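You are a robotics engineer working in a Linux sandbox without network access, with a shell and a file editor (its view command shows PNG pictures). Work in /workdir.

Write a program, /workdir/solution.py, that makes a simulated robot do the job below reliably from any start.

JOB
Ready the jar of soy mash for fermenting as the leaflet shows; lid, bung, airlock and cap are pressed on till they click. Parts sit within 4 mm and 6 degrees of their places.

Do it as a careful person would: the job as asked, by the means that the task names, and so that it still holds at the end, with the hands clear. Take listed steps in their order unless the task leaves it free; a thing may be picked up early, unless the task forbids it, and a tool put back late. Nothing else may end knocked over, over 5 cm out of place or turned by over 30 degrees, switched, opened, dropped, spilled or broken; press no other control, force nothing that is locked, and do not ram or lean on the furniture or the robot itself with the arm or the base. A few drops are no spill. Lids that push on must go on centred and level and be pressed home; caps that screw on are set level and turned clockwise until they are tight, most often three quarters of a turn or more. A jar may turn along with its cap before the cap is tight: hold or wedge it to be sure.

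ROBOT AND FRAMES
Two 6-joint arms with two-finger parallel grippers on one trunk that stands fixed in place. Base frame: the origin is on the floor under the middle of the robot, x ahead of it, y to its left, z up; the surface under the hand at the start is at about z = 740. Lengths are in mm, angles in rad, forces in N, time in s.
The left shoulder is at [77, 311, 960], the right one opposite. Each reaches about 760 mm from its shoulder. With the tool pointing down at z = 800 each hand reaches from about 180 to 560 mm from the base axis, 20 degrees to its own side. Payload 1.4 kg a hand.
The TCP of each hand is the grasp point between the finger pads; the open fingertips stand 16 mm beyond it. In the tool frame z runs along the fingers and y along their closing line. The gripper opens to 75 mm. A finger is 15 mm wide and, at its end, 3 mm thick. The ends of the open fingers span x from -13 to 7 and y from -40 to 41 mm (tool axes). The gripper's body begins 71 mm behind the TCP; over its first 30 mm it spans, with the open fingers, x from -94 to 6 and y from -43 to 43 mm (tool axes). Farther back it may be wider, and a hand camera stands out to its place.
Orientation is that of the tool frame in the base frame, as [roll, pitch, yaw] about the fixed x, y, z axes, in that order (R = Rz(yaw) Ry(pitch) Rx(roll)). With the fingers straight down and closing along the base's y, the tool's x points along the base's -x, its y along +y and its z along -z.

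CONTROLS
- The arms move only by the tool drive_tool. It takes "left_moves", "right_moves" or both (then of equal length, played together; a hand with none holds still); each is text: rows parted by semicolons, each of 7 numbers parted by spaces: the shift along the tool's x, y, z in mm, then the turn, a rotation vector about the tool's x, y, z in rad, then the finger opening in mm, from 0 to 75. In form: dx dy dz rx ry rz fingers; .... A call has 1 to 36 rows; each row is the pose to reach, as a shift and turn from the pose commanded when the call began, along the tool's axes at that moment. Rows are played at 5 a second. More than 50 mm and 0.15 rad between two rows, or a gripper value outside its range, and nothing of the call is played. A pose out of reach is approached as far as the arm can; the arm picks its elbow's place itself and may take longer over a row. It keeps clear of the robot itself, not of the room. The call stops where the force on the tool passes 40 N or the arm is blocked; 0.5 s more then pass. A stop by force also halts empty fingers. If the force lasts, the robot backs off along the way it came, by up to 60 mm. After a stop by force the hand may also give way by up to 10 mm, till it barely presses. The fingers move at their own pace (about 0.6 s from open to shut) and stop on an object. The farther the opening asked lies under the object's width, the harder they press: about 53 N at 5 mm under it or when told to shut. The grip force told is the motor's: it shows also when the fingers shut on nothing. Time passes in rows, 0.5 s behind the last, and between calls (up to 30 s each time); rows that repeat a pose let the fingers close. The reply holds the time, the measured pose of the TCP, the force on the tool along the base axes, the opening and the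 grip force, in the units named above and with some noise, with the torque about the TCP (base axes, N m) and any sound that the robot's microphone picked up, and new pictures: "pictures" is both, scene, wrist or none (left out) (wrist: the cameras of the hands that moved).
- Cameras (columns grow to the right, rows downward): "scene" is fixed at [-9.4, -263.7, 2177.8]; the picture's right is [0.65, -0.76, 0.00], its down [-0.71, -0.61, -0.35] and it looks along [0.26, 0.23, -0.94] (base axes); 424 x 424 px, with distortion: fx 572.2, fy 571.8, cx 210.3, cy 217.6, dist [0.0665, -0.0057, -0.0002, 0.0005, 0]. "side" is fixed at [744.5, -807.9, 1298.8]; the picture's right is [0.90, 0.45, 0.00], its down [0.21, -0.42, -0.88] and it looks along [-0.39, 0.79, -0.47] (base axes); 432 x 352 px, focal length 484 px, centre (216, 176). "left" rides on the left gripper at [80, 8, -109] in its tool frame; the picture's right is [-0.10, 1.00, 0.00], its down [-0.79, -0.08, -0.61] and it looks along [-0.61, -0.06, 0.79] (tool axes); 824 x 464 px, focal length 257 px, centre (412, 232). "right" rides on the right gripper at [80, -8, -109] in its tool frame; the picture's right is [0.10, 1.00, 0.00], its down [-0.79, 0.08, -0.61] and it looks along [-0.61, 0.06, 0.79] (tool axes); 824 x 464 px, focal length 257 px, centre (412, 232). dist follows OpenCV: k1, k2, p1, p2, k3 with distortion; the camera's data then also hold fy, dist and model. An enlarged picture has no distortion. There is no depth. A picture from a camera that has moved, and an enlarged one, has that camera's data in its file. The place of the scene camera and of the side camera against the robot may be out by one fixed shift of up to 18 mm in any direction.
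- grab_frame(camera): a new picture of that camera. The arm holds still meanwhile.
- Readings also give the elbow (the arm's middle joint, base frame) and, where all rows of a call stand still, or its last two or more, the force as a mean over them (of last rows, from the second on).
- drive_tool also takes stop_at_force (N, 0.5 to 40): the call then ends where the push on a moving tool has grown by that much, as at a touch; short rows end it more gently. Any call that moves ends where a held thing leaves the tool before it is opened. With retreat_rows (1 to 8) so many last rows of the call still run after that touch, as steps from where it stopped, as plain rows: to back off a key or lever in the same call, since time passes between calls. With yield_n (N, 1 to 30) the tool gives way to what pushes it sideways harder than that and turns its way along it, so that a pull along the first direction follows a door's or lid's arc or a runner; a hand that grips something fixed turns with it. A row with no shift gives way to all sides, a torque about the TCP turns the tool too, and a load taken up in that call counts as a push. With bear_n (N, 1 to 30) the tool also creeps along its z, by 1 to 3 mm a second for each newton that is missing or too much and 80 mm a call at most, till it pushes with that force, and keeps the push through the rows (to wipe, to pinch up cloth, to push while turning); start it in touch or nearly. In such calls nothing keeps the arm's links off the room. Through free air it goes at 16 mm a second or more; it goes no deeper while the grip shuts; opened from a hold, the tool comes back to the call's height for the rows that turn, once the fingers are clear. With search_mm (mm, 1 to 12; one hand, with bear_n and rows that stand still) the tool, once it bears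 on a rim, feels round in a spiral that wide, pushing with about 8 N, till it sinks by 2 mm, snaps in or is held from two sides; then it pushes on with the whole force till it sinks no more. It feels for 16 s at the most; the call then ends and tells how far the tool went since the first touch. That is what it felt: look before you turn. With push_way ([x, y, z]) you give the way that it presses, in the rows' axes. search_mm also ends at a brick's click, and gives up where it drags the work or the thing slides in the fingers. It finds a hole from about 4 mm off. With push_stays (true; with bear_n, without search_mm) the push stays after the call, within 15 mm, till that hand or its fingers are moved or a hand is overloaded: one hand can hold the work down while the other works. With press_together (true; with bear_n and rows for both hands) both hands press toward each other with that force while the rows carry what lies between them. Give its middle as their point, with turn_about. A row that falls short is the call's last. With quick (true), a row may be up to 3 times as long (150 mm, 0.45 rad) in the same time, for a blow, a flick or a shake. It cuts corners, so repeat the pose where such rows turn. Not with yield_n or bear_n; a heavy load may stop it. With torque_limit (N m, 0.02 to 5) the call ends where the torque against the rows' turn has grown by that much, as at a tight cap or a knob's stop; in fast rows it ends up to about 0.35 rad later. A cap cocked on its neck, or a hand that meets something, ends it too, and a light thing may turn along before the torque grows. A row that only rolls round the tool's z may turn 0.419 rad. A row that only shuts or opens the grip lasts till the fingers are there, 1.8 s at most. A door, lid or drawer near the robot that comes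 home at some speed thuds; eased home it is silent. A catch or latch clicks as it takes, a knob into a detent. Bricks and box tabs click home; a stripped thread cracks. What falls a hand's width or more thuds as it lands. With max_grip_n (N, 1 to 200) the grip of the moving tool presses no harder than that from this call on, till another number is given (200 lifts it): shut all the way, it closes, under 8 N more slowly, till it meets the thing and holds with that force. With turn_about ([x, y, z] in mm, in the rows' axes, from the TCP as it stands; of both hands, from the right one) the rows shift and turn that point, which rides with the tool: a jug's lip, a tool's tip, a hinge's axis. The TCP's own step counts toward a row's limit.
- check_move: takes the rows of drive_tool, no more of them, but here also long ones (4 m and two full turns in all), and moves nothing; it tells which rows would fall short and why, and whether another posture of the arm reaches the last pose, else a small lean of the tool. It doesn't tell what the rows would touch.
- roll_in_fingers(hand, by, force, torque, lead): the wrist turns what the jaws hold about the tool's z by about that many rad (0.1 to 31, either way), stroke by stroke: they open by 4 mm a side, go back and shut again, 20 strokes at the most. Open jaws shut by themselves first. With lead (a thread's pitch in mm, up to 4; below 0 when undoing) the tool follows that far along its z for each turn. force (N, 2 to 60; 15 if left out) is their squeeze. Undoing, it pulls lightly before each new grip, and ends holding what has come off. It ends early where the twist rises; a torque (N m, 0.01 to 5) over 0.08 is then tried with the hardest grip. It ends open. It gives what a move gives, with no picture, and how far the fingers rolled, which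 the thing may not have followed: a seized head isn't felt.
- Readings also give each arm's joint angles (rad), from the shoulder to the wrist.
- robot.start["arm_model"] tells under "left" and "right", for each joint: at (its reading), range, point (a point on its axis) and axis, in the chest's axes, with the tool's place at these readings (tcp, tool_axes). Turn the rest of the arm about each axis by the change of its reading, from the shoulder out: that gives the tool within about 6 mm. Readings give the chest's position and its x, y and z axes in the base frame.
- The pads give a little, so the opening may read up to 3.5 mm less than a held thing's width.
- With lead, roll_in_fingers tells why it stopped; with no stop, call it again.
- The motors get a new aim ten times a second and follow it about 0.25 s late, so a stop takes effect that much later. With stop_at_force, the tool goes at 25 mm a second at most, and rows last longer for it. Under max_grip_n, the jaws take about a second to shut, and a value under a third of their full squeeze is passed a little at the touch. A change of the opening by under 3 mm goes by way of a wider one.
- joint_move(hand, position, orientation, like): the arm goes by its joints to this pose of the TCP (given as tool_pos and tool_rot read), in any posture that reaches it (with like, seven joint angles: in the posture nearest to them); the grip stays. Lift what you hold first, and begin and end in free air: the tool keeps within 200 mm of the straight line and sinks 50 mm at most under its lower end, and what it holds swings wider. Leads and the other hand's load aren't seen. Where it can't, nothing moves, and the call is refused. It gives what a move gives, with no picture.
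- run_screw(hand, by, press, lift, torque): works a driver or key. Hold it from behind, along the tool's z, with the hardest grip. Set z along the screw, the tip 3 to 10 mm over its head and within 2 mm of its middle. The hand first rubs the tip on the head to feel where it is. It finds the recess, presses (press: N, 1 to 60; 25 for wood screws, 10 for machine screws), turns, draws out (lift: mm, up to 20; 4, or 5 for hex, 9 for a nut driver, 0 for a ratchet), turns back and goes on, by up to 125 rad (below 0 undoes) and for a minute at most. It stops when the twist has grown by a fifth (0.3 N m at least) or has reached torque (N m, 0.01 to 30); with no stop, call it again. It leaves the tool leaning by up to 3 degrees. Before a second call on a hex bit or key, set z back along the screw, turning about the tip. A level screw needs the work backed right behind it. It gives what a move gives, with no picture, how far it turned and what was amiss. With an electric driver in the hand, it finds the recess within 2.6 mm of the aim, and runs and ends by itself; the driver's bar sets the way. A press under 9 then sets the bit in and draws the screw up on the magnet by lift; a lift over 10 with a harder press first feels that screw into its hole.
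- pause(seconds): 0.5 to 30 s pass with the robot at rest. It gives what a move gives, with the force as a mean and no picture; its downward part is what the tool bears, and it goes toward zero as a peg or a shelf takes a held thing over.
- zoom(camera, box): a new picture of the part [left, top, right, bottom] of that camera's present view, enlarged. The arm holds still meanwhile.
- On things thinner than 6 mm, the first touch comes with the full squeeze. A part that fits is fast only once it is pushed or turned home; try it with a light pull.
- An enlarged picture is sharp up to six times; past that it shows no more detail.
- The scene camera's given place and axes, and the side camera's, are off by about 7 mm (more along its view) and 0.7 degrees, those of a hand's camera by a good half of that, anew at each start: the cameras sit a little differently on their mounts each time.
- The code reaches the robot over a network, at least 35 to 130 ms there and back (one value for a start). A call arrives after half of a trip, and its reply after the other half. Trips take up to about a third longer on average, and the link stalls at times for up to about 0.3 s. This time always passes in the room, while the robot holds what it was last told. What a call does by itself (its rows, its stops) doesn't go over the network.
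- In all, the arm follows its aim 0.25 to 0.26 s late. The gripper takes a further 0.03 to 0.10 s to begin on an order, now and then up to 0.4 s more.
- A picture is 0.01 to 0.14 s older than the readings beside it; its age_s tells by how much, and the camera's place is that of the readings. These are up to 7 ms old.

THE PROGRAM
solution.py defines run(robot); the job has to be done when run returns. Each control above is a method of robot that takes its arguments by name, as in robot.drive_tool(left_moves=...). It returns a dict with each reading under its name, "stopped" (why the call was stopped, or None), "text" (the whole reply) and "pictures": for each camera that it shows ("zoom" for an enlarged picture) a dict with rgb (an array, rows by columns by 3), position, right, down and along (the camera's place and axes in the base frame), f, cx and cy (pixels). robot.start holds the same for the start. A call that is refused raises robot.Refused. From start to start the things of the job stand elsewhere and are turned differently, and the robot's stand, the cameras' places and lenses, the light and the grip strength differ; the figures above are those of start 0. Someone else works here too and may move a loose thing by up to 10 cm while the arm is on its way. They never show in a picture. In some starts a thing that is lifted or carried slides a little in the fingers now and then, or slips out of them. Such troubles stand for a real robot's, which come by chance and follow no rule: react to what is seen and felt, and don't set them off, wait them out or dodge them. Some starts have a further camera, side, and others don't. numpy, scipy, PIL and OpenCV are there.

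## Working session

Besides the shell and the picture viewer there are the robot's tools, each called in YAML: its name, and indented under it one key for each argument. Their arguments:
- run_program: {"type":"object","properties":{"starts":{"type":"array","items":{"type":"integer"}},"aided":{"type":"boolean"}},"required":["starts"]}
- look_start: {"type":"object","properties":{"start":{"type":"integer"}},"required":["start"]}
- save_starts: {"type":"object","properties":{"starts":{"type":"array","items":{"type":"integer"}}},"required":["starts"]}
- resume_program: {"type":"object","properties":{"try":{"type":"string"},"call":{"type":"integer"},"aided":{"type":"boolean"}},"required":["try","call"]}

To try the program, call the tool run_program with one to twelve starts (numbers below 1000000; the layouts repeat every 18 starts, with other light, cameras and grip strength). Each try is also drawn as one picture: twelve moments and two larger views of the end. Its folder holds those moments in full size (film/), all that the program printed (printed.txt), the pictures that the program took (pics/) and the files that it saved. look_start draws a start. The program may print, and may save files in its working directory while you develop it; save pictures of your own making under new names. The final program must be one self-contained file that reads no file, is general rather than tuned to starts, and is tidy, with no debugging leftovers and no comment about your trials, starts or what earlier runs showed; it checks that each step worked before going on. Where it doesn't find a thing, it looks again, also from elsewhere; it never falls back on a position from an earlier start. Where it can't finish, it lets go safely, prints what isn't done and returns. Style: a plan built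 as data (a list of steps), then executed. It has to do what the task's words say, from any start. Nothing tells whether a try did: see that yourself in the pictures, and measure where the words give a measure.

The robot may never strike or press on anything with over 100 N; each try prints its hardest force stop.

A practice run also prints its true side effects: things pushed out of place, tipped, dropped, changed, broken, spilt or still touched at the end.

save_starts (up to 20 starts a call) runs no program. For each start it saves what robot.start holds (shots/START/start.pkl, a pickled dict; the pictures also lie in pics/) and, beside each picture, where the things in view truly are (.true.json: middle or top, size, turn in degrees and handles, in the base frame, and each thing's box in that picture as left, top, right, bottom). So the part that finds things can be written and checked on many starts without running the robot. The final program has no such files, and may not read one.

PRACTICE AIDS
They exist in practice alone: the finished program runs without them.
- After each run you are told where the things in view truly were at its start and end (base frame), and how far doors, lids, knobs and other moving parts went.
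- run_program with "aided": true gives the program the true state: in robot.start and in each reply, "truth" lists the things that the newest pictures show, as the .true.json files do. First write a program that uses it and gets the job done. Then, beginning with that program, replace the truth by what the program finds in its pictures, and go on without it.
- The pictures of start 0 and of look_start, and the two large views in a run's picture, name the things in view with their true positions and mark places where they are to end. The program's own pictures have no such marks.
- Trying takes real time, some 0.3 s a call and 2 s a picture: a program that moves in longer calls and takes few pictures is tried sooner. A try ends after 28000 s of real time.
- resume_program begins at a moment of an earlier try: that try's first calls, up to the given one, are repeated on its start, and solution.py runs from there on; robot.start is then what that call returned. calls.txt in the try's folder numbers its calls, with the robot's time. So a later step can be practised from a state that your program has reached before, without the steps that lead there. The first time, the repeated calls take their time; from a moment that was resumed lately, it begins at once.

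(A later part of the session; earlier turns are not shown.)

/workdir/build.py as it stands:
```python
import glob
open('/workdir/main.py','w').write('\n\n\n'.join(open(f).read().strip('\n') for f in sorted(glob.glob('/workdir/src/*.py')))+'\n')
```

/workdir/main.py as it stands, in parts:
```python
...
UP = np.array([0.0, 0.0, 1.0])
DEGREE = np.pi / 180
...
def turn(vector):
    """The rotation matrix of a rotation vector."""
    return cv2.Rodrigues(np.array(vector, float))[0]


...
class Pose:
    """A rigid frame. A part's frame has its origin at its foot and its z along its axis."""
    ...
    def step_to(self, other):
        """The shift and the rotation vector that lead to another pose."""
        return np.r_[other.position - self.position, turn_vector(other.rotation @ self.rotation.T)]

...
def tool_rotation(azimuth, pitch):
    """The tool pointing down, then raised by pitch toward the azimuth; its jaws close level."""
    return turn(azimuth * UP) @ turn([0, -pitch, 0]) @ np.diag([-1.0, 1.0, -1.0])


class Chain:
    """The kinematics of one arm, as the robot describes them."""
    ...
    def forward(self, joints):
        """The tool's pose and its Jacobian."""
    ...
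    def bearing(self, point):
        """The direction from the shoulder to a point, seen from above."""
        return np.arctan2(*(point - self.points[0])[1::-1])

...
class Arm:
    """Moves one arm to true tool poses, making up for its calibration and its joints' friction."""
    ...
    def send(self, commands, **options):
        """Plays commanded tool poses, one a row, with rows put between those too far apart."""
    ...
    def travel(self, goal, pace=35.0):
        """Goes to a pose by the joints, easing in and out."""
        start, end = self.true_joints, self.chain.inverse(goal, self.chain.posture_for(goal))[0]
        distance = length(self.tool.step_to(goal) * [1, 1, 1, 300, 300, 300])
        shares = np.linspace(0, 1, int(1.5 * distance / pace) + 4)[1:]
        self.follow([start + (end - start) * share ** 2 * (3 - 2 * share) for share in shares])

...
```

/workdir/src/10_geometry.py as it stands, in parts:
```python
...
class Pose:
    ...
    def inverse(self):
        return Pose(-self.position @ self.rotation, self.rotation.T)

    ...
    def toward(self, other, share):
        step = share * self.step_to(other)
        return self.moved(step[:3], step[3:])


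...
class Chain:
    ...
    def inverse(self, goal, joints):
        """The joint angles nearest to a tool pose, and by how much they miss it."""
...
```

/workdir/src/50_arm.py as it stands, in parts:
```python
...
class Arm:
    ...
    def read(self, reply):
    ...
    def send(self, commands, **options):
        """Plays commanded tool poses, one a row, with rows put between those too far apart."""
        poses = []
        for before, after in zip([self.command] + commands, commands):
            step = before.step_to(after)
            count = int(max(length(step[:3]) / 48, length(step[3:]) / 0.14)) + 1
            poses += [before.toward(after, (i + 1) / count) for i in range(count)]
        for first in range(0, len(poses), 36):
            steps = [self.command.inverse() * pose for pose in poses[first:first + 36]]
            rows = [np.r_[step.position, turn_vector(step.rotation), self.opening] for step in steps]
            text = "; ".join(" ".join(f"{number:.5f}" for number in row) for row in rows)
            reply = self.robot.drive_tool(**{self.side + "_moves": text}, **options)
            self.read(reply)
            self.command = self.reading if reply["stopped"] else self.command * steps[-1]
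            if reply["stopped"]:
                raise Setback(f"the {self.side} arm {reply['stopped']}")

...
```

run_program:
  starts: [2]
  aided: true

```text
start 2: the program ran to its end; ended at 133 s after 62 calls; force stops 0; side effects: none; picture: runs/012_start2/film.png
truly, at the start (base frame, mm): mash jar middle [514.0, 45.0, 800.0], turned -82.0 degrees; pressing plate middle [528.0, 380.0, 773.0], turned -90.0 degrees; stoneware weight middle [423.0, 385.0, 758.0], turned -90.0 degrees; stoneware weight middle [423.0, 295.0, 758.0], turned -90.0 degrees; sealing ring middle [518.0, 215.0, 754.0], turned -90.0 degrees; airlock float middle [583.0, -372.0, 754.0], turned -101.0 degrees; dial thermometer middle [238.0, -96.0, 750.0], turned -108.0 degrees; jar lid middle [529.0, -148.0, 765.0], turned -19.0 degrees; bored bung middle [394.0, -254.0, 761.0], turned 5.0 degrees; airlock middle [574.0, -250.0, 783.0], turned 23.0 degrees; airlock cap middle [329.0, -120.0, 747.0], turned 49.0 degrees; weight board middle [483.0, 290.0, 745.0], turned -90.0 degrees; airlock board middle [483.0, -210.0, 765.0], turned -90.0 degrees
truly, at the end (base frame, mm): mash jar middle [514.0, 45.0, 800.0], turned -82.0 degrees; pressing plate middle [528.0, 380.0, 773.0], turned -90.0 degrees; stoneware weight middle [423.0, 385.0, 758.0], turned -90.0 degrees; stoneware weight middle [423.0, 295.0, 758.0], turned -90.0 degrees; sealing ring middle [518.0, 215.0, 754.0], turned -90.0 degrees; airlock float middle [583.0, -372.0, 754.0], turned -101.0 degrees; dial thermometer middle [238.0, -96.0, 750.0], turned -108.0 degrees; jar lid middle [529.0, -148.0, 765.0], turned -19.0 degrees; bored bung middle [394.0, -254.0, 761.0], turned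 5.0 degrees; airlock middle [574.0, -250.0, 783.0], turned 23.0 degrees; airlock cap middle [329.0, -120.0, 747.0], turned 49.0 degrees; weight board middle [483.0, 290.0, 745.0], turned -90.0 degrees; airlock board middle [483.0, -210.0, 765.0], turned -90.0 degrees
```

```bash
cd /workdir && cat runs/012_start2/out.txt | sed 's/  */ /g' | head -70
```

```text
travel
 n 27 err [4.5 0. 1.7] [ 0.1 -0.7 0.2] dq [ -2.3 8.1 -16.6 -0.6 6.3 -3.5] way [ 1 1 -1 -1 -1 1] lag [ 2.3 19.1 -26.6 -2.3 -1.1 3. ]
settle
 n 7 err [ 1.2 -0.2 7.9] [-0. -1. 0.3] dq [ 2.6 -11.9 -5.1 1.9 11.8 1.3] way [ 1 1 1 -1 1 1] lag [ 4.9 7.2 4.4 -0.4 2.6 4.3]
 n 7 err [ 2.9 -0.3 2.2] [ 0.1 -0.5 0.1] dq [ -0.8 5.6 -15.7 3.9 4.6 -3.1] way [ 1 1 1 -1 1 1] lag [ 4.2 12.8 -11.3 3.5 7.2 1.3]
 n 7 err [-2.2 0.7 -4.3] [ 0. 0.5 -0. ] dq [-0.5 -2.2 17.4 -7.4 -4.8 2. ] way [ 1 1 1 -1 1 1] lag [ 3.7 10.7 6.2 -3.8 2.4 3.2]
 n 7 err [ 0.1 1.5 -0.6] [0. 0. 0.2] dq [-2.3 -2.6 6.6 -3.1 0.3 0.5] way [ 1 1 1 -1 1 1] lag [ 1.4 8.1 12.8 -6.9 2.7 3.7]
settle
 n 7 err [ 0.4 -0.6 3.2] [-0.2 -0.2 -0.2] dq [ 0.1 -3. -5.4 3.3 -2.1 -2.4] way [ 1 1 1 -1 1 1] lag [ 1.4 5.1 7.5 -3.6 0.6 1.3]
 n 7 err [-0.1 1.3 -2.1] [0.2 0. 0.5] dq [-0.1 -0.4 7.9 -4.7 7.4 4.7] way [ 1 1 1 -1 1 1] lag [ 1.3 4.6 15.4 -8.2 8. 6. ]
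 n 7 err [-0.5 0.3 -1.6] [-0.1 0.1 -0.2] dq [-1.5 -1.5 8.6 -6.2 -5.4 -2.8] way [ 1 1 1 -1 1 1] lag [ -0.2 3.1 24. -14.4 2.6 3.2]
 n 7 err [ 0.2 -2.5 4.5] [-0.2 -0.2 -0.2] dq [ 3.4 0.8 -16.9 11. -0.7 -0.5] way [ 1 1 1 -1 1 1] lag [ 3.3 3.9 7.1 -3.3 1.9 2.7]
down
 n 3 err [ 0.5 -1.6 1.8] [-0.1 -0.2 -0.1] dq [ 2.4 1.4 -7.7 2.1 1.5 -0.5] way [ 1 1 1 -1 1 1] lag [ 5.7 5.3 -0.5 -1.2 3.4 2.3]
down
 n 3 err [ 1.6 0.8 -2.7] [ 0.1 -0.2 0.1] dq [ -2. 3.2 6.3 -11.7 2.1 -2.4] way [ 1 1 1 -1 1 1] lag [ 3.7 8.5 5.8 -12.8 5.5 -0.2]
down
 n 5 err [-2.4 -2.2 -2.9] [-0. 0.4 -0.1] dq [ 4.9 3.2 3.6 -1. -1.5 4.3] way [-1 1 1 -1 1 -1] lag [ -3.4 11.8 9.5 -13.7 3.9 -4.2]
down25
 n 9 err [-1.6 0. -0.8] [-0.2 0.2 -0. ] dq [ 0.3 -4.5 10.6 -5.2 -3.4 2.6] way [ 1 1 1 -1 -1 1] lag [ 4. 7.4 20.1 -18.9 -4.4 2.5]
 n 8 err [-2.5 2.4 -4. ] [0.4 0.7 0.1] dq [-1.3 -2.1 13.7 2.1 -0.1 1.3] way [ 1 -1 -1 1 -1 1] lag [ 2.7 -15.1 -12.8 9.7 -4.5 3.8]
travel
 n 18 err [0.8 0.7 1.7] [0.3 0.1 0.3] dq [ 0.7 2. -10.1 11.2 7.6 2.7] way [-1 -1 1 -1 1 1] lag [ -2.6 -13.1 10. -7.7 11.6 6.4]
settle
 n 7 err [ 1.5 -1.4 1. ] [-0.2 -0.2 -0.1] dq [ 1.7 1.4 -4.3 -1.4 -2.3 1.9] way [ 1 1 1 -1 1 1] lag [ 4.4 8.8 5.7 -9. 9.3 8.3]
 n 7 err [-0.4 0.5 2.7] [ 0.2 -0.3 -0.2] dq [ 0.5 -9.1 0.4 3.8 2.4 -4.8] way [ 1 1 1 -1 1 1] lag [ 4.9 -0.3 6.2 -5.2 11.7 3.5]
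 n 7 err [ 1.9 0.1 -1.6] [-0.2 -0.1 0.1] dq [-3.1 7.7 -0.7 -9.6 -3.9 0.8] way [ 1 1 1 -1 1 1] lag [ 1.8 7.4 5.5 -14.8 7.8 4.3]
 n 7 err [-2.9 -0.1 -2.7] [ 0.1 0.7 -0.3] dq [ 0.7 1.8 4. 6.7 -2.9 -2.5] way [ 1 1 1 -1 1 1] lag [ 2.6 9.3 9.6 -8. 4.9 1.8]
settle
 n 7 err [ 1.1 -0.7 -0.4] [-0.2 -0.2 0.2] dq [ 1.3 2.8 0.2 -6.2 1.3 5.8] way [ 1 1 1 -1 1 1] lag [ 3.9 12.1 9.8 -14.1 6.2 7.6]
 n 7 err [-0.4 0.6 1. ] [ 0.1 0. -0.1] dq [-1.5 -2.9 -1.4 4.8 -0.7 -2.9] way [ 1 1 1 -1 1 1] lag [ 2.4 9.3 8.4 -9.2 5.5 4.7]
 n 7 err [-0.5 -0.5 0. ] [-0. 0. 0.1] dq [ 2.1 -0.8 0.5 1.5 1.8 3.3] way [ 1 1 1 -1 1 1] lag [ 4.5 8.5 9. -7.6 7.3 8.1]
 n 7 err [0.1 0.4 0.1] [ 0.1 -0.1 0.2] dq [ 0.3 -0.2 0.2 -0.5 3.2 1.5] way [ 1 1 1 -1 1 1] lag [ 4.8 8.3 9.2 -8.1 10.5 9.6]
down
 n 4 err [ 0.5 -0.4 0.1] [-0.1 0. -0.1] dq [-0.4 1.5 -2.2 0.6 -2.7 -0.6] way [ 1 1 1 -1 1 1] lag [ 4.3 9.9 7. -7.5 7.7 9. ]
down
 n 4 err [0. 0.7 0.7] [ 0.2 -0.3 -0.1] dq [-0.4 -4.6 4.5 -5.3 2.2 -4.1] way [ 1 1 1 -1 -1 1] lag [ 3.9 5.3 11.5 -12.7 -2.3 4.9]
down
 n 4 err [1.1 0.3 1. ] [-0. -0.1 0.2] dq [-1. 1.2 -5.5 3.4 1.5 2.4] way [ 1 1 1 -1 1 -1] lag [ 2.9 6.6 6.1 -9.3 9.2 -1.8]
down25
 n 8 err [-0.9 0.2 -0.6] [-0.2 0.1 -0. ] dq [-2.4 -1. 3.2 -0.7 -5.2 -0.2] way [ 1 1 1 -1 1 1] lag [ 0.5 5.6 9.3 -10. 4. 4.6]
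 n 8 err [ 0.3 -0.3 0.1] [ 0.1 0.1 -0.3] dq [ 0.2 1.7 -2.7 1.6 -2.1 -4.7] way [-1 -1 -1 1 -1 1] lag [ -2.4 -11.4 -15.4 11.4 -4.4 -0.1]
 n 16 err [ 1.5 0.5 -0. ] [ 0.1 -0.1 -0.3] dq [ 2.2 2.6 -3.3 -2.5 0.8 -2.4] way [-1 1 -1 1 -1 -1] lag [ -0.3 8.2 -18.7 8.9 -3.6 -4.2]
travel
 n 27 err [-0.1 -0.9 -2. ] [-0.1 0.5 0.3] dq [-3. 5.8 -5. 6.9 -6.8 -4.5] way [ 1 1 -1 -1 1 1] lag [ 3.3 13. -12.7 -0.5 0.6 1.1]
settle
 n 7 err [1.6 0.7 2.4] [ 0.1 -0.4 -0.5] dq [ 1.2 1.4 -9.4 1.8 7.3 6. ] way [ 1 1 1 -1 1 1] lag [ 4.5 14.4 0.6 1.4 7.9 7. ]
 n 7 err [0.9 0.3 1.7] [-0.1 -0.3 0.1] dq [ 0.7 -0.3 -4.8 0.9 2.9 -4. ] way [ 1 1 1 -1 1 1] lag [ 5.2 14.2 -4.1 2.3 10.8 3. ]
 n 7 err [1.1 1.1 0.1] [ 0.5 -0.1 -0.1] dq [-1.4 -0.2 2.8 -9.6 -5.4 3.9] way [ 1 1 1 -1 1 1] lag [ 3.8 14. -1.4 -7.3 5.4 6.9]
 n 7 err [-0.7 0.2 1.6] [ 0.1 -0.2 0.4] dq [ 0. -7.1 7.5 -4.6 -4.7 -6.2] way [ 1 1 1 -1 1 1] lag [ 3.8 6.9 6.1 -11.8 0.7 0.7]
settle
 n 7 err [ 0.1 -0.5 4.3] [-0. -0.3 -0.3] dq [ 0.8 -6.3 -4.8 6.9 6.3 3.2] way [ 1 1 1 -1 1 1] lag [ 4.6 0.6 1.4 -4.9 7. 3.9]
 n 7 err [-1.7 -1.3 -1.3] [-0.3 0.1 0.2] dq [ 0.1 -5. 11.7 -1.9 0.5 -4.5] way [ 1 1 1 -1 1 1] lag [ 4.7 -4.3 13.1 -6.7 7.6 -0.6]
 n 7 err [0.3 0.8 2.7] [ 0.3 0.1 -0.2] dq [ -0.4 0.3 -10.5 8. -2.6 6.3] way [ 1 1 1 -1 1 1] lag [ 4.3 -4. 2.6 1.4 5. 5.7]
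 n 7 err [-0.2 -0.9 -0.9] [-0.2 0.1 0. ] dq [-0.9 -0.4 3.2 -0. 0.3 -2.1] way [ 1 1 1 -1 1 1] lag [ 3.4 -4.3 5.8 1.4 5.3 3.6]
down
 n 5 err [ 0.7 0.4 -1.5] [ 0.1 -0.2 -0.1] dq [ 0.2 0.2 7.3 -11.7 1.4 1.6] way [ 1 1 1 -1 1 -1] lag [ 3.6 -4.1 13.2 -10.2 6.7 -4.9]
down
 n 5 err [ 0.2 0.1 -1.7] [0.1 0. 0.2] dq [-0.9 1.6 3.9 -5.7 -3.4 -2.9] way [ 1 1 1 -1 1 1] lag [ 2.7 -2.5 17.2 -15.9 3.2 0.7]
down
 n 5 err [-0.1 0.3 0.1] [-0.1 0.3 0.1] dq [ -0.2 4.7 -10.5 10.6 -2.6 -1.2] way [ 1 1 1 -1 -1 -1] lag [ 2.5 2.2 6.7 -5.2 -8.2 -6.1]
down25
 n 8 err [-0.4 -0.6 -5.9] [-0.4 0.4 -0. ] dq [ 0.3 10.4 2. -2.6 2.9 -0.8] way [ 1 1 1 -1 -1 -1] lag [ 2.9 12.7 8.7 -7.7 -5.3 -6.9]
 n 7 err [-1.1 -0.8 2.6] [-0. 0. -0.3] dq [ 0.7 -5.7 -0.9 7.3 4.1 5.2] way [ 1 -1 -1 1 1 -1] lag [ 3.6 -16.7 -13.5 12.6 7.3 -1.7]
travel
 n 14 err [-0.3 0.2 -2.9] [-0.1 -0. -0. ] dq [ 1.7 3.6 8.5 -12.3 2.6 0.3] way [-1 -1 1 -1 -1 -1] lag [ -2.9 -13. 17.3 -19.9 -2.6 -1.4]
settle
 n 7 err [0.4 2.1 3.6] [0.2 0. 0. ] dq [ 4.8 -3.5 -11.3 14.1 -0.3 5.8] way [ 1 1 1 -1 1 1] lag [ 8.4 9.2 6.1 -5.8 7.1 6.4]
 n 7 err [-1.3 -0.1 0.2] [ 0.2 -0.1 -0.2] dq [-0.8 -6.5 7.5 -3.7 -1. 3.3] way [ 1 1 1 -1 1 1] lag [ 7.6 2.8 13.6 -9.5 6.1 9.7]
 n 7 err [ 0.2 -1.1 0.8] [0. 0.1 0.4] dq [-4.8 1.4 -6.3 9.2 -6.6 -9.4] way [ 1 1 1 -1 1 1] lag [ 2.8 4.2 7.4 -0.3 -0.6 0.3]
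```

```bash
cd /workdir && cat > solution.py <<'E'
import sys,os,pickle
os.environ['OMP_NUM_THREADS']='1'
sys.path.insert(0,'/workdir')
from main import *
def run(robot):
    a=Arm(robot,'right');L=[]
    p=np.array([520,0,930.]);g=Pose(p,tool_rotation(a.chain.bearing(p),38*DEGREE));a.travel(g)
    q0=a.joints.copy()
    def go(tag,qs):
        a.send([a.chain.forward(q)[0] for q in qs]);L.append((tag,qs[-1].copy(),a.joints.copy()))
    q=q0.copy();go('s',[q])
    for d in [1]*30+[-1]*40: q=q+d*0.002*np.array([1,1,1,-1,1,1]);go('all',[q])
    q=q0.copy();go('s',[q])
    for d in [1]*25: q=q+d*0.002*np.array([0,0,1,0,0,0]);go('j3',[q])
    for d in [1]*25: q=q+d*0.002*np.array([0,1,0,0,0,0]);go('j2',[q])
    q=q0.copy();go('s',[q])
    for i in range(14):
        d=0.06*np.array([1,-1,1,-1,1,1]);go('rep',[q+d]);go('rep',[q+d*s for s in((0.6,0.3,0.1,0) if i<7 else np.linspace(1,0,15))])
    pickle.dump((q0,L),open('log.pkl','wb'))
E
```

```text
(no output)
```

run_program:
  starts: [2]
  aided: true

```text
start 2: the program crashed; ended at 36 s after 39 calls; force stops 0; side effects: none; picture: runs/013_start2/film.png
truly, at the start (base frame, mm): mash jar middle [514.0, 45.0, 800.0], turned -82.0 degrees; pressing plate middle [528.0, 380.0, 773.0], turned -90.0 degrees; stoneware weight middle [423.0, 385.0, 758.0], turned -90.0 degrees; stoneware weight middle [423.0, 295.0, 758.0], turned -90.0 degrees; sealing ring middle [518.0, 215.0, 754.0], turned -90.0 degrees; airlock float middle [583.0, -372.0, 754.0], turned -101.0 degrees; dial thermometer middle [238.0, -96.0, 750.0], turned -108.0 degrees; jar lid middle [529.0, -148.0, 765.0], turned -19.0 degrees; bored bung middle [394.0, -254.0, 761.0], turned 5.0 degrees; airlock middle [574.0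, -250.0, 783.0], turned 23.0 degrees; airlock cap middle [329.0, -120.0, 747.0], turned 49.0 degrees; weight board middle [483.0, 290.0, 745.0], turned -90.0 degrees; airlock board middle [483.0, -210.0, 765.0], turned -90.0 degrees
truly, at the end (base frame, mm): mash jar middle [514.0, 45.0, 800.0], turned -82.0 degrees; pressing plate middle [528.0, 380.0, 773.0], turned -90.0 degrees; stoneware weight middle [423.0, 385.0, 758.0], turned -90.0 degrees; stoneware weight middle [423.0, 295.0, 758.0], turned -90.0 degrees; sealing ring middle [518.0, 215.0, 754.0], turned -90.0 degrees; airlock float middle [583.0, -372.0, 754.0], turned -101.0 degrees; dial thermometer middle [238.0, -96.0, 750.0], turned -108.0 degrees; jar lid middle [529.0, -148.0, 765.0], turned -19.0 degrees; bored bung middle [394.0, -254.0, 761.0], turned 5.0 degrees; airlock middle [574.0, -250.0, 783.0], turned 23.0 degrees; airlock cap middle [329.0, -120.0, 747.0], turned 49.0 degrees; jar leaflet middle [743.0, 95.0, 873.0], turned -96.0 degrees; airlock board middle [483.0, -210.0, 765.0], turned -90.0 degrees; weight board middle [483.0, 290.0, 745.0], turned -90.0 degrees
Traceback (most recent call last):
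  File "solution.py", line 12, in run
    for d in [1]*30+[-1]*40: q=q+d*0.002*np.array([1,1,1,-1,1,1]);go('all',[q])
                                                                  ~~^^^^^^^^^^^
  File "solution.py", line 10, in go
    a.send([a.chain.forward(q)[0] for q in qs]);L.append((tag,qs[-1].copy(),a.joints.copy()))
    ~~~~~~^^^^^^^^^^^^^^^^^^^^^^^^^^^^^^^^^^^^^
  File "/workdir/main.py", line 270, in send
    reply = self.robot.drive_tool(**{self.side + "_moves": text}, **options)
Refused: row 1 steps farther than a row can; nothing moved
```

```bash
cd /workdir && python3 -c "import matplotlib" ; cat > plot.py <<'E'
import cv2,numpy as np
def plot(series,out,w=1400,h=170):
    ims=[]
    for name,ys in series:
        im=np.full((h,w,3),255,np.uint8);lo=min(np.min(y) for y in ys);hi=max(np.max(y) for y in ys)+1e-9
        for y,c in zip(ys,[(200,0,0),(0,0,220),(0,150,0),(0,0,0)]):
            P=np.c_[np.linspace(60,w-10,len(y)),(h-10)-(np.array(y)-lo)/(hi-lo)*(h-20)].astype(np.int32);cv2.polylines(im,[P],False,c,1,cv2.LINE_AA)
            for p in P: cv2.circle(im,tuple(int(v) for v in p),2,c,-1)
        for t,y in((name,h//2),('%.1f'%hi,15),('%.1f'%lo,h-5)): cv2.putText(im,t,(2,y),0,.45,(0,0,0))
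        im[-1]=0;ims.append(im)
    cv2.imwrite(out,np.vstack(ims))
E
python3 - <<'E'
import pickle,numpy as np
from plot import plot
np.set_printoptions(suppress=True,linewidth=200,precision=1)
q0,L=pickle.load(open('runs/013_start2/log.pkl','rb'))
C=np.array([l[1]-q0 for l in L])*1e3;Q=np.array([l[2]-q0 for l in L])*1e3
plot([('j%d'%(j+1),[C[:122,j],Q[:122,j]]) for j in range(5)],'/tmp/a.png')
print((C-Q)[124::2])
E
```

```text
Traceback (most recent call last):
  File "<string>", line 1, in <module>
    import matplotlib
ModuleNotFoundError: No module named 'matplotlib'
Traceback (most recent call last):
  File "<stdin>", line 4, in <module>
FileNotFoundError: [Errno 2] No such file or directory: 'runs/013_start2/log.pkl'
```

View /tmp/a.png

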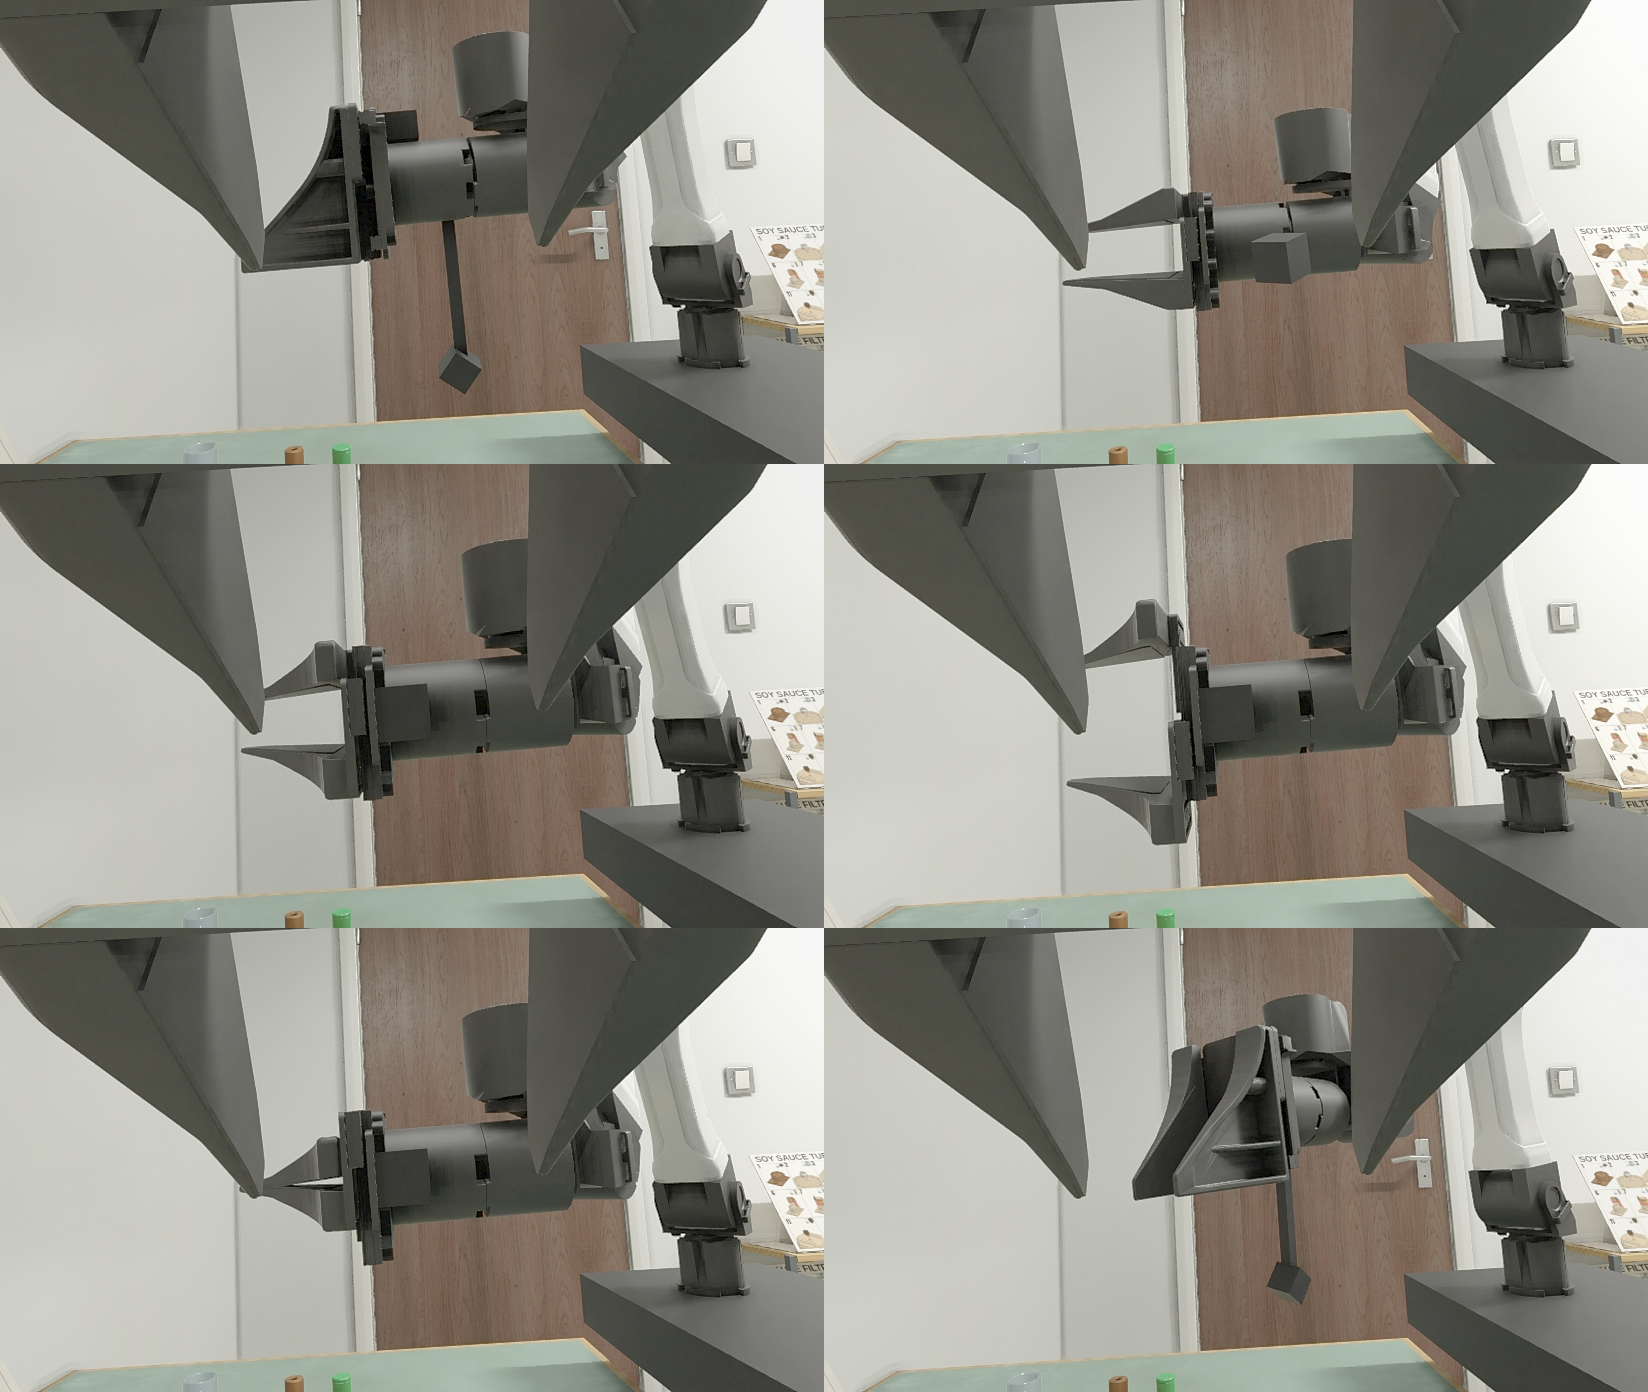

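```bash
cd /workdir && python3 - <<'E'
s=open('src/50_arm.py').read()
s=s.replace('''            steps = [self.command.inverse() * pose for pose in poses[first:first + 36]]
''','''            batch = poses[first:first + 36]
            steps = [self.command.inverse() * pose for pose in batch]
''').replace("else self.command * steps[-1]","else batch[-1]").replace("poses += [before.toward(after, (i + 1) / count) for i in range(count)]","poses += [before.toward(after, i / count) for i in range(1, count)] + [after]")
open('src/50_arm.py','w').write(s)
E
python3 build.py; rm /tmp/a.png
```

```text
(no output)
```

run_program:
  starts: [2]
  aided: true

```text
start 2: the program ran to its end; ended at 152 s after 153 calls; force stops 0; side effects: none; picture: runs/014_start2/film.png
truly, at the start (base frame, mm): mash jar middle [514.0, 45.0, 800.0], turned -82.0 degrees; pressing plate middle [528.0, 380.0, 773.0], turned -90.0 degrees; stoneware weight middle [423.0, 385.0, 758.0], turned -90.0 degrees; stoneware weight middle [423.0, 295.0, 758.0], turned -90.0 degrees; sealing ring middle [518.0, 215.0, 754.0], turned -90.0 degrees; airlock float middle [583.0, -372.0, 754.0], turned -101.0 degrees; dial thermometer middle [238.0, -96.0, 750.0], turned -108.0 degrees; jar lid middle [529.0, -148.0, 765.0], turned -19.0 degrees; bored bung middle [394.0, -254.0, 761.0], turned 5.0 degrees; airlock middle [574.0, -250.0, 783.0], turned 23.0 degrees; airlock cap middle [329.0, -120.0, 747.0], turned 49.0 degrees; weight board middle [483.0, 290.0, 745.0], turned -90.0 degrees; airlock board middle [483.0, -210.0, 765.0], turned -90.0 degrees
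truly, at the end (base frame, mm): mash jar middle [514.0, 45.0, 800.0], turned -82.0 degrees; pressing plate middle [528.0, 380.0, 773.0], turned -90.0 degrees; stoneware weight middle [423.0, 385.0, 758.0], turned -90.0 degrees; stoneware weight middle [423.0, 295.0, 758.0], turned -90.0 degrees; sealing ring middle [518.0, 215.0, 754.0], turned -90.0 degrees; airlock float middle [583.0, -372.0, 754.0], turned -101.0 degrees; dial thermometer middle [238.0, -96.0, 750.0], turned -108.0 degrees; jar lid middle [529.0, -148.0, 765.0], turned -19.0 degrees; bored bung middle [394.0, -254.0, 761.0], turned 5.0 degrees; airlock middle [574.0, -250.0, 783.0], turned 23.0 degrees; airlock cap middle [329.0, -120.0, 747.0], turned 49.0 degrees; jar leaflet middle [743.0, 95.0, 873.0], turned -96.0 degrees; airlock board middle [483.0, -210.0, 765.0], turned -90.0 degrees; weight board middle [483.0, 290.0, 745.0], turned -90.0 degrees
```

```bash
cd /workdir && python3 - <<'E'
import pickle,numpy as np
from plot import plot
np.set_printoptions(suppress=True,linewidth=200,precision=1)
q0,L=pickle.load(open('runs/014_start2/log.pkl','rb'))
C=np.array([l[1]-q0 for l in L])*1e3;Q=np.array([l[2]-q0 for l in L])*1e3
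plot([('j%d'%(j+1),[C[:122,j],Q[:122,j]]) for j in range(5)],'/tmp/a.png')
print((C-Q)[124::2])
E
```

```text
[[ -6.5  17.  -26.4  24.4  -7.3  -2.7]
 [ -4.7  20.5 -22.7  18.2  -8.4  -2.8]
 [ -5.5  21.6 -30.7  29.2  -6.1  -7.2]
 [ -0.8  24.3 -30.7  31.5  -0.9  -2.1]
 [ -4.7  21.3 -31.9  26.7  -6.3  -5.1]
 [ -6.8  16.1 -22.5  26.4  -8.5  -2.9]
 [ -8.   16.  -28.   27.  -12.2  -3.8]
 [ -6.3  13.3 -14.4  17.1 -10.1  -2.5]
 [ -3.9  13.8 -18.1  19.2  -7.9  -2.2]
 [ -4.   19.6 -28.8  25.2  -5.2  -6.2]
 [ -8.6  13.1 -17.1  14.9 -10.7  -8.2]
 [ -4.7  14.5 -18.9  20.4  -5.6  -6.7]
 [ -5.   15.8 -19.9  21.2  -2.5  -5.4]
 [ -3.8  14.6 -18.8  17.2  -5.2  -1.4]]
```

View /tmp/a.png

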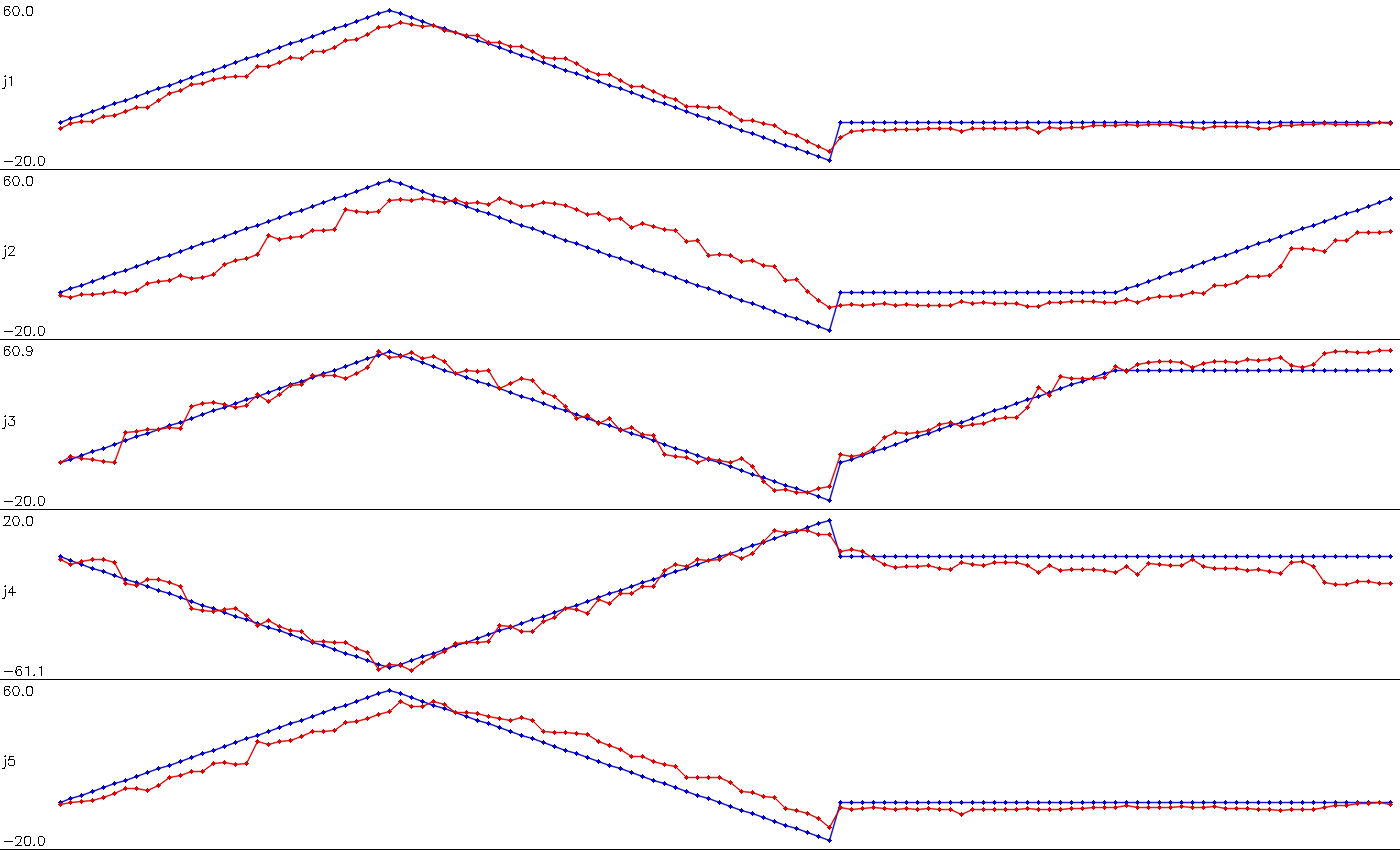

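```bash
cd /workdir && python3 - <<'E'
import pickle,numpy as np
from plot import plot
from main import *
np.set_printoptions(suppress=True,linewidth=200,precision=1)
q0,L=pickle.load(open('runs/014_start2/log.pkl','rb'));c=Chain(pickle.load(open('shots/2/start.pkl','rb')),'right')
T0=c.forward(q0)[0];B=turn(q0[0]*UP)
def d(q): e=T0.step_to(c.forward(q)[0]);return np.r_[e[:3]@B,e[3:]@B*1000]
C=np.array([d(l[1]) for l in L]);Q=np.array([d(l[2]) for l in L])
plot([(n,[(C-Q)[:122,j]]) for j,n in enumerate(['rad','tan','z','roll','pitch','yaw'])],'/tmp/a.png',h=120)
print((C-Q)[123:])
E
head -30 runs/014_start2/calls.txt | tail -5
```

```text
[[ -0.5   0.1   3.7  -2.8  -3.4  -2.3]
 [  0.5  -2.5  -2.1   3.9  15.    0.1]
 [  1.1   1.3   8.1  -0.7 -16.4  -3.4]
 [  0.9  -1.3  -4.6   4.7  16.    2.8]
 [  0.5   3.1   8.6   2.3 -15.4  -5.8]
 [  0.4  -2.3  -3.5   0.1  20.    4. ]
 [ -0.1   3.5  10.5  -1.4 -18.4  -1. ]
 [ -0.1  -0.4  -5.2  -0.6  25.    1.4]
 [  2.7   2.5  10.9   0.7 -20.4  -6.1]
 [  1.2  -1.8  -2.6   1.6  16.    3.3]
 [  0.5   2.1  10.2   0.1 -16.4  -2.7]
 [ -0.8  -2.5  -3.3   4.7  20.    0.8]
 [  0.8   2.5  10.2   0.9 -16.4  -0.1]
 [  0.4  -2.5  -1.3   7.   15.    2.7]
 [ -1.6   1.2   7.9   0.1 -17.4   1.3]
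 [ -0.6  -1.9  -3.7   6.3  16.    2. ]
 [ -0.3   1.1   9.    2.4 -18.4   0.2]
 [ -0.2  -0.9  -2.9   4.7  15.    2.8]
 [ -0.3   0.8  10.6  -1.4 -17.4  -2. ]
 [  0.8  -1.6  -2.7   0.1  16.    4. ]
 [  0.4   2.5   7.   -4.5 -17.3  -3.6]
 [  0.5  -3.3  -2.4   3.2  11.    4.5]
 [  0.8   3.   11.7  -0.7 -18.4  -0.4]
 [ -0.3  -1.9  -3.1   0.1  16.    4. ]
 [ -1.9   2.    6.1  -2.9 -17.4  -0.3]
 [ -0.3  -2.6  -3.5  -1.5  17.    0.7]
 [  0.    0.6  10.4   2.4 -17.4  -0.8]
 [  0.3  -1.3  -2.8   3.2  13.    0.5]]
26 26.0 s drive_tool
27 26.8 s drive_tool
28 27.6 s drive_tool
29 28.4 s drive_tool
30 29.3 s drive_tool
```

View /tmp/a.png

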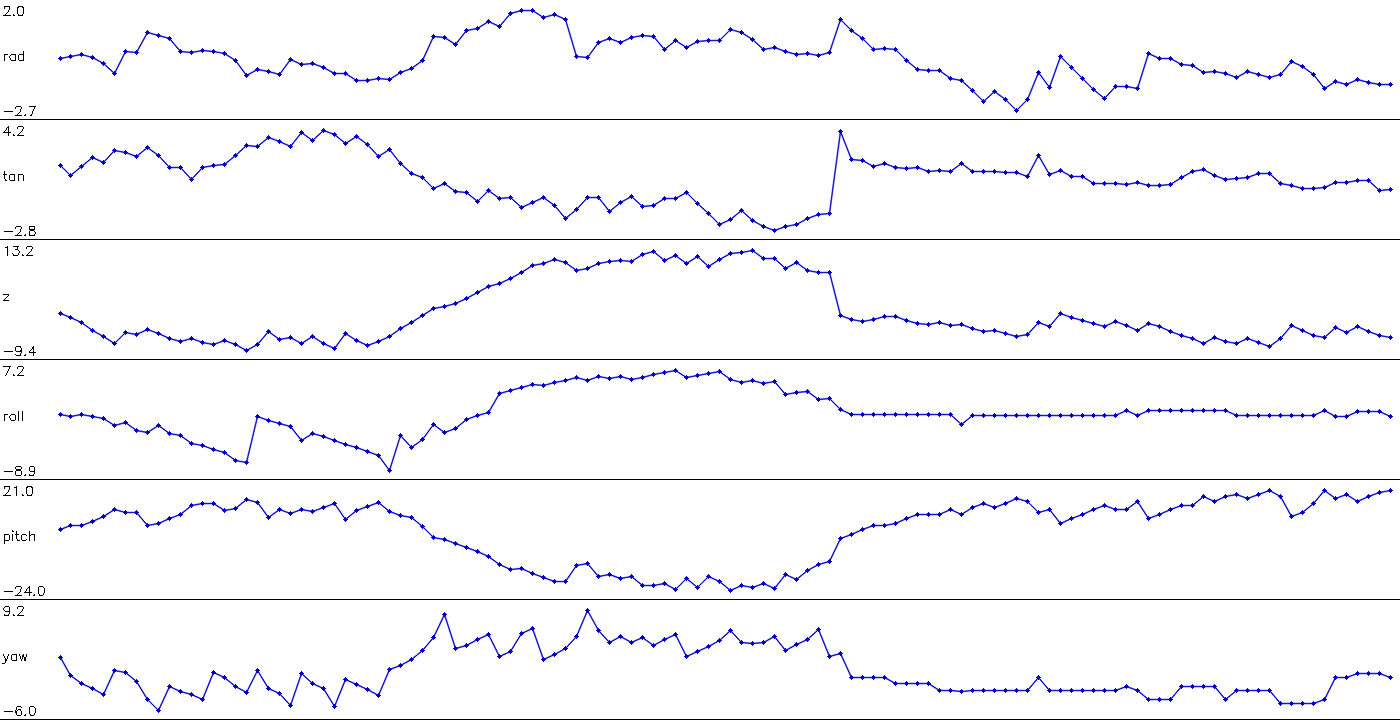

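```bash
cd /workdir && cat > solution.py <<'E'
import sys,os,pickle
os.environ['OMP_NUM_THREADS']='1'
sys.path.insert(0,'/workdir')
from main import *
def run(robot):
    a=Arm(robot,'right');L=[];rd=a.read
    def read(r): rd(r);a.last=r
    a.read=read
    p=np.array([520,0,930.]);g=Pose(p,tool_rotation(a.chain.bearing(p),38*DEGREE));a.travel(g)
    q0=a.joints.copy()
    def go(tag,qs):
        a.send([a.chain.forward(q)[0] for q in qs]);r=a.last;J=a.chain.forward(a.joints)[1]
        L.append((tag,qs[-1].copy(),a.joints.copy(),np.array(r['right_joint angles'])[Chain.JOINTS],J[:3].T@a.force/1000+J[3:].T@r['right_ft_torque']))
    q=q0.copy();go('s',[q])
    for j in (1,2,3):
        for d in (1,1,-1,-1,-1,1):
            e=np.eye(6)[j]*0.04*d
            go('j%d%+d'%(j+1,d),[q+e*s for s in(.25,.5,.75,1)]);q=q+e
            go('  still',[q]*3)
    pickle.dump((q0,L),open('log.pkl','wb'))
E
```

```text
(no output)
```

run_program:
  starts: [2]
  aided: true

```text
start 2: the program ran to its end; ended at 54 s after 39 calls; force stops 0; side effects: none; picture: runs/015_start2/film.png
truly, at the start (base frame, mm): mash jar middle [514.0, 45.0, 800.0], turned -82.0 degrees; pressing plate middle [528.0, 380.0, 773.0], turned -90.0 degrees; stoneware weight middle [423.0, 385.0, 758.0], turned -90.0 degrees; stoneware weight middle [423.0, 295.0, 758.0], turned -90.0 degrees; sealing ring middle [518.0, 215.0, 754.0], turned -90.0 degrees; airlock float middle [583.0, -372.0, 754.0], turned -101.0 degrees; dial thermometer middle [238.0, -96.0, 750.0], turned -108.0 degrees; jar lid middle [529.0, -148.0, 765.0], turned -19.0 degrees; bored bung middle [394.0, -254.0, 761.0], turned 5.0 degrees; airlock middle [574.0, -250.0, 783.0], turned 23.0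 degrees; airlock cap middle [329.0, -120.0, 747.0], turned 49.0 degrees; weight board middle [483.0, 290.0, 745.0], turned -90.0 degrees; airlock board middle [483.0, -210.0, 765.0], turned -90.0 degrees
truly, at the end (base frame, mm): mash jar middle [514.0, 45.0, 800.0], turned -82.0 degrees; pressing plate middle [528.0, 380.0, 773.0], turned -90.0 degrees; stoneware weight middle [423.0, 385.0, 758.0], turned -90.0 degrees; stoneware weight middle [423.0, 295.0, 758.0], turned -90.0 degrees; sealing ring middle [518.0, 215.0, 754.0], turned -90.0 degrees; airlock float middle [583.0, -372.0, 754.0], turned -101.0 degrees; dial thermometer middle [238.0, -96.0, 750.0], turned -108.0 degrees; jar lid middle [529.0, -148.0, 765.0], turned -19.0 degrees; bored bung middle [394.0, -254.0, 761.0], turned 5.0 degrees; airlock middle [574.0, -250.0, 783.0], turned 23.0 degrees; airlock cap middle [329.0, -120.0, 747.0], turned 49.0 degrees; jar leaflet middle [743.0, 95.0, 873.0], turned -96.0 degrees; airlock board middle [483.0, -210.0, 765.0], turned -90.0 degrees; weight board middle [483.0, 290.0, 745.0], turned -90.0 degrees
```

```bash
cd /workdir && python3 - <<'E'
import pickle,numpy as np
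np.set_printoptions(suppress=True,linewidth=200,precision=1)
q0,L=pickle.load(open('runs/015_start2/log.pkl','rb'))
i=lambda x:' '.join('%4d'%round(v) for v in x[1:4])
print('tag      cmd            | cmd-q(ik)      | cmd-raw        | tau/Kp')
for t,c,q,raw,tau in L: print('%-8s'%t,i((c-q0)*1e3),'|',i((c-q)*1e3),'|',i((c-raw)*1e3),'|',i(-tau/[80,80,80,10,10,10]*1e3))
E
```

```text
tag      cmd            | cmd-q(ik)      | cmd-raw        | tau/Kp
s           0    0    0 |    2    0    1 |    3   -2    3 |    2    9   61
j2+1       40    0    0 |   12   -3    2 |   12   -4    3 |    1   -8  -63
  still    40    0    0 |   11   -2    2 |   12   -4    3 |   -1   -8  -59
j2+1       80    0    0 |   18   -2    3 |   20   -4    3 |   -3  -10  -68
  still    80    0    0 |   18   -2    3 |   20   -4    3 |    2   -3  -28
j2-1       40    0    0 |  -20   -4   -3 |  -20   -4   -6 |  -13   -8  -15
  still    40    0    0 |  -20   -3   -4 |  -20   -4   -4 |    4   15   97
j2-1        0    0    0 |  -25    7   -9 |  -25    5   -8 |  -14  -12  -39
  still     0    0    0 |  -25    8   -9 |  -25    5   -8 |  -12   -7  -10
j2-1      -40    0    0 |  -17    4   -4 |  -16    5   -6 |    8   25  158
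  still   -40    0    0 |  -16    4   -3 |  -16    5   -4 |    0   12   91
j2+1        0    0    0 |   20   -1    2 |   22   -2    3 |    4    4   11
  still     0    0    0 |   21   -2    3 |   20   -2    3 |    9    5    8
j3+1        0   40    0 |    4   21   -2 |    5   19   -1 |    8    9   40
  still     0   40    0 |    4   20   -1 |    5   19   -1 |   14   13   49
j3+1        0   80    0 |    1    9    0 |    1   10   -2 |    5   17  106
  still     0   80    0 |    0    6    0 |    1    6   -2 |    3    8   48
j3-1        0   40    0 |    0  -15    0 |    1  -16   -1 |    0   -1   -7
  still     0   40    0 |    0  -14   -1 |    1  -16   -1 |   -5   -9  -56
j3-1        0    0    0 |    0   -4   -2 |    1   -6   -2 |  -11  -14  -71
  still     0    0    0 |    0   -3   -3 |    1   -4   -2 |   -8  -10  -48
j3-1        0  -40    0 |    0   -9   -4 |    0   -9   -4 |   -8  -14  -82
  still     0  -40    0 |   -1   -4   -6 |    0   -6   -4 |   -7  -12  -66
j3+1        0    0    0 |    2   -3    4 |    1   -2    3 |    9   16   90
  still     0    0    0 |   -1    2    0 |    0   -2    3 |    2    5   31
j4+1        0    0   40 |    0   -2   20 |    1   -2   20 |    4    6   38
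  still     0    0   40 |    0   -3   21 |    1   -2   18 |    0    4   37
j4+1        0    0   80 |   -1   -1   12 |    1   -2   11 |    4    8   45
  still     0    0   80 |   -3    3    9 |    0   -2   11 |   -5   -2    4
j4-1        0    0   40 |    0   -1  -14 |    0   -2  -15 |  -11  -13  -60
  still     0    0   40 |    0   -1  -14 |    0   -2  -15 |   -6  -13  -83
j4-1        0    0    0 |    0    5  -11 |    0    3  -11 |    2    4   19
  still     0    0    0 |   -1    5  -10 |    0    3  -11 |    3    0   -8
j4-1        0    0  -40 |    0    2   -7 |    0    1   -6 |    8   13   72
  still     0    0  -40 |   -1    4   -9 |    0    0   -6 |    9   13   71
j4+1        0    0    0 |   -2    1   12 |    1   -2   13 |    4    8   46
  still     0    0    0 |   -2    1   12 |    0   -2   13 |   -2    2   24
```

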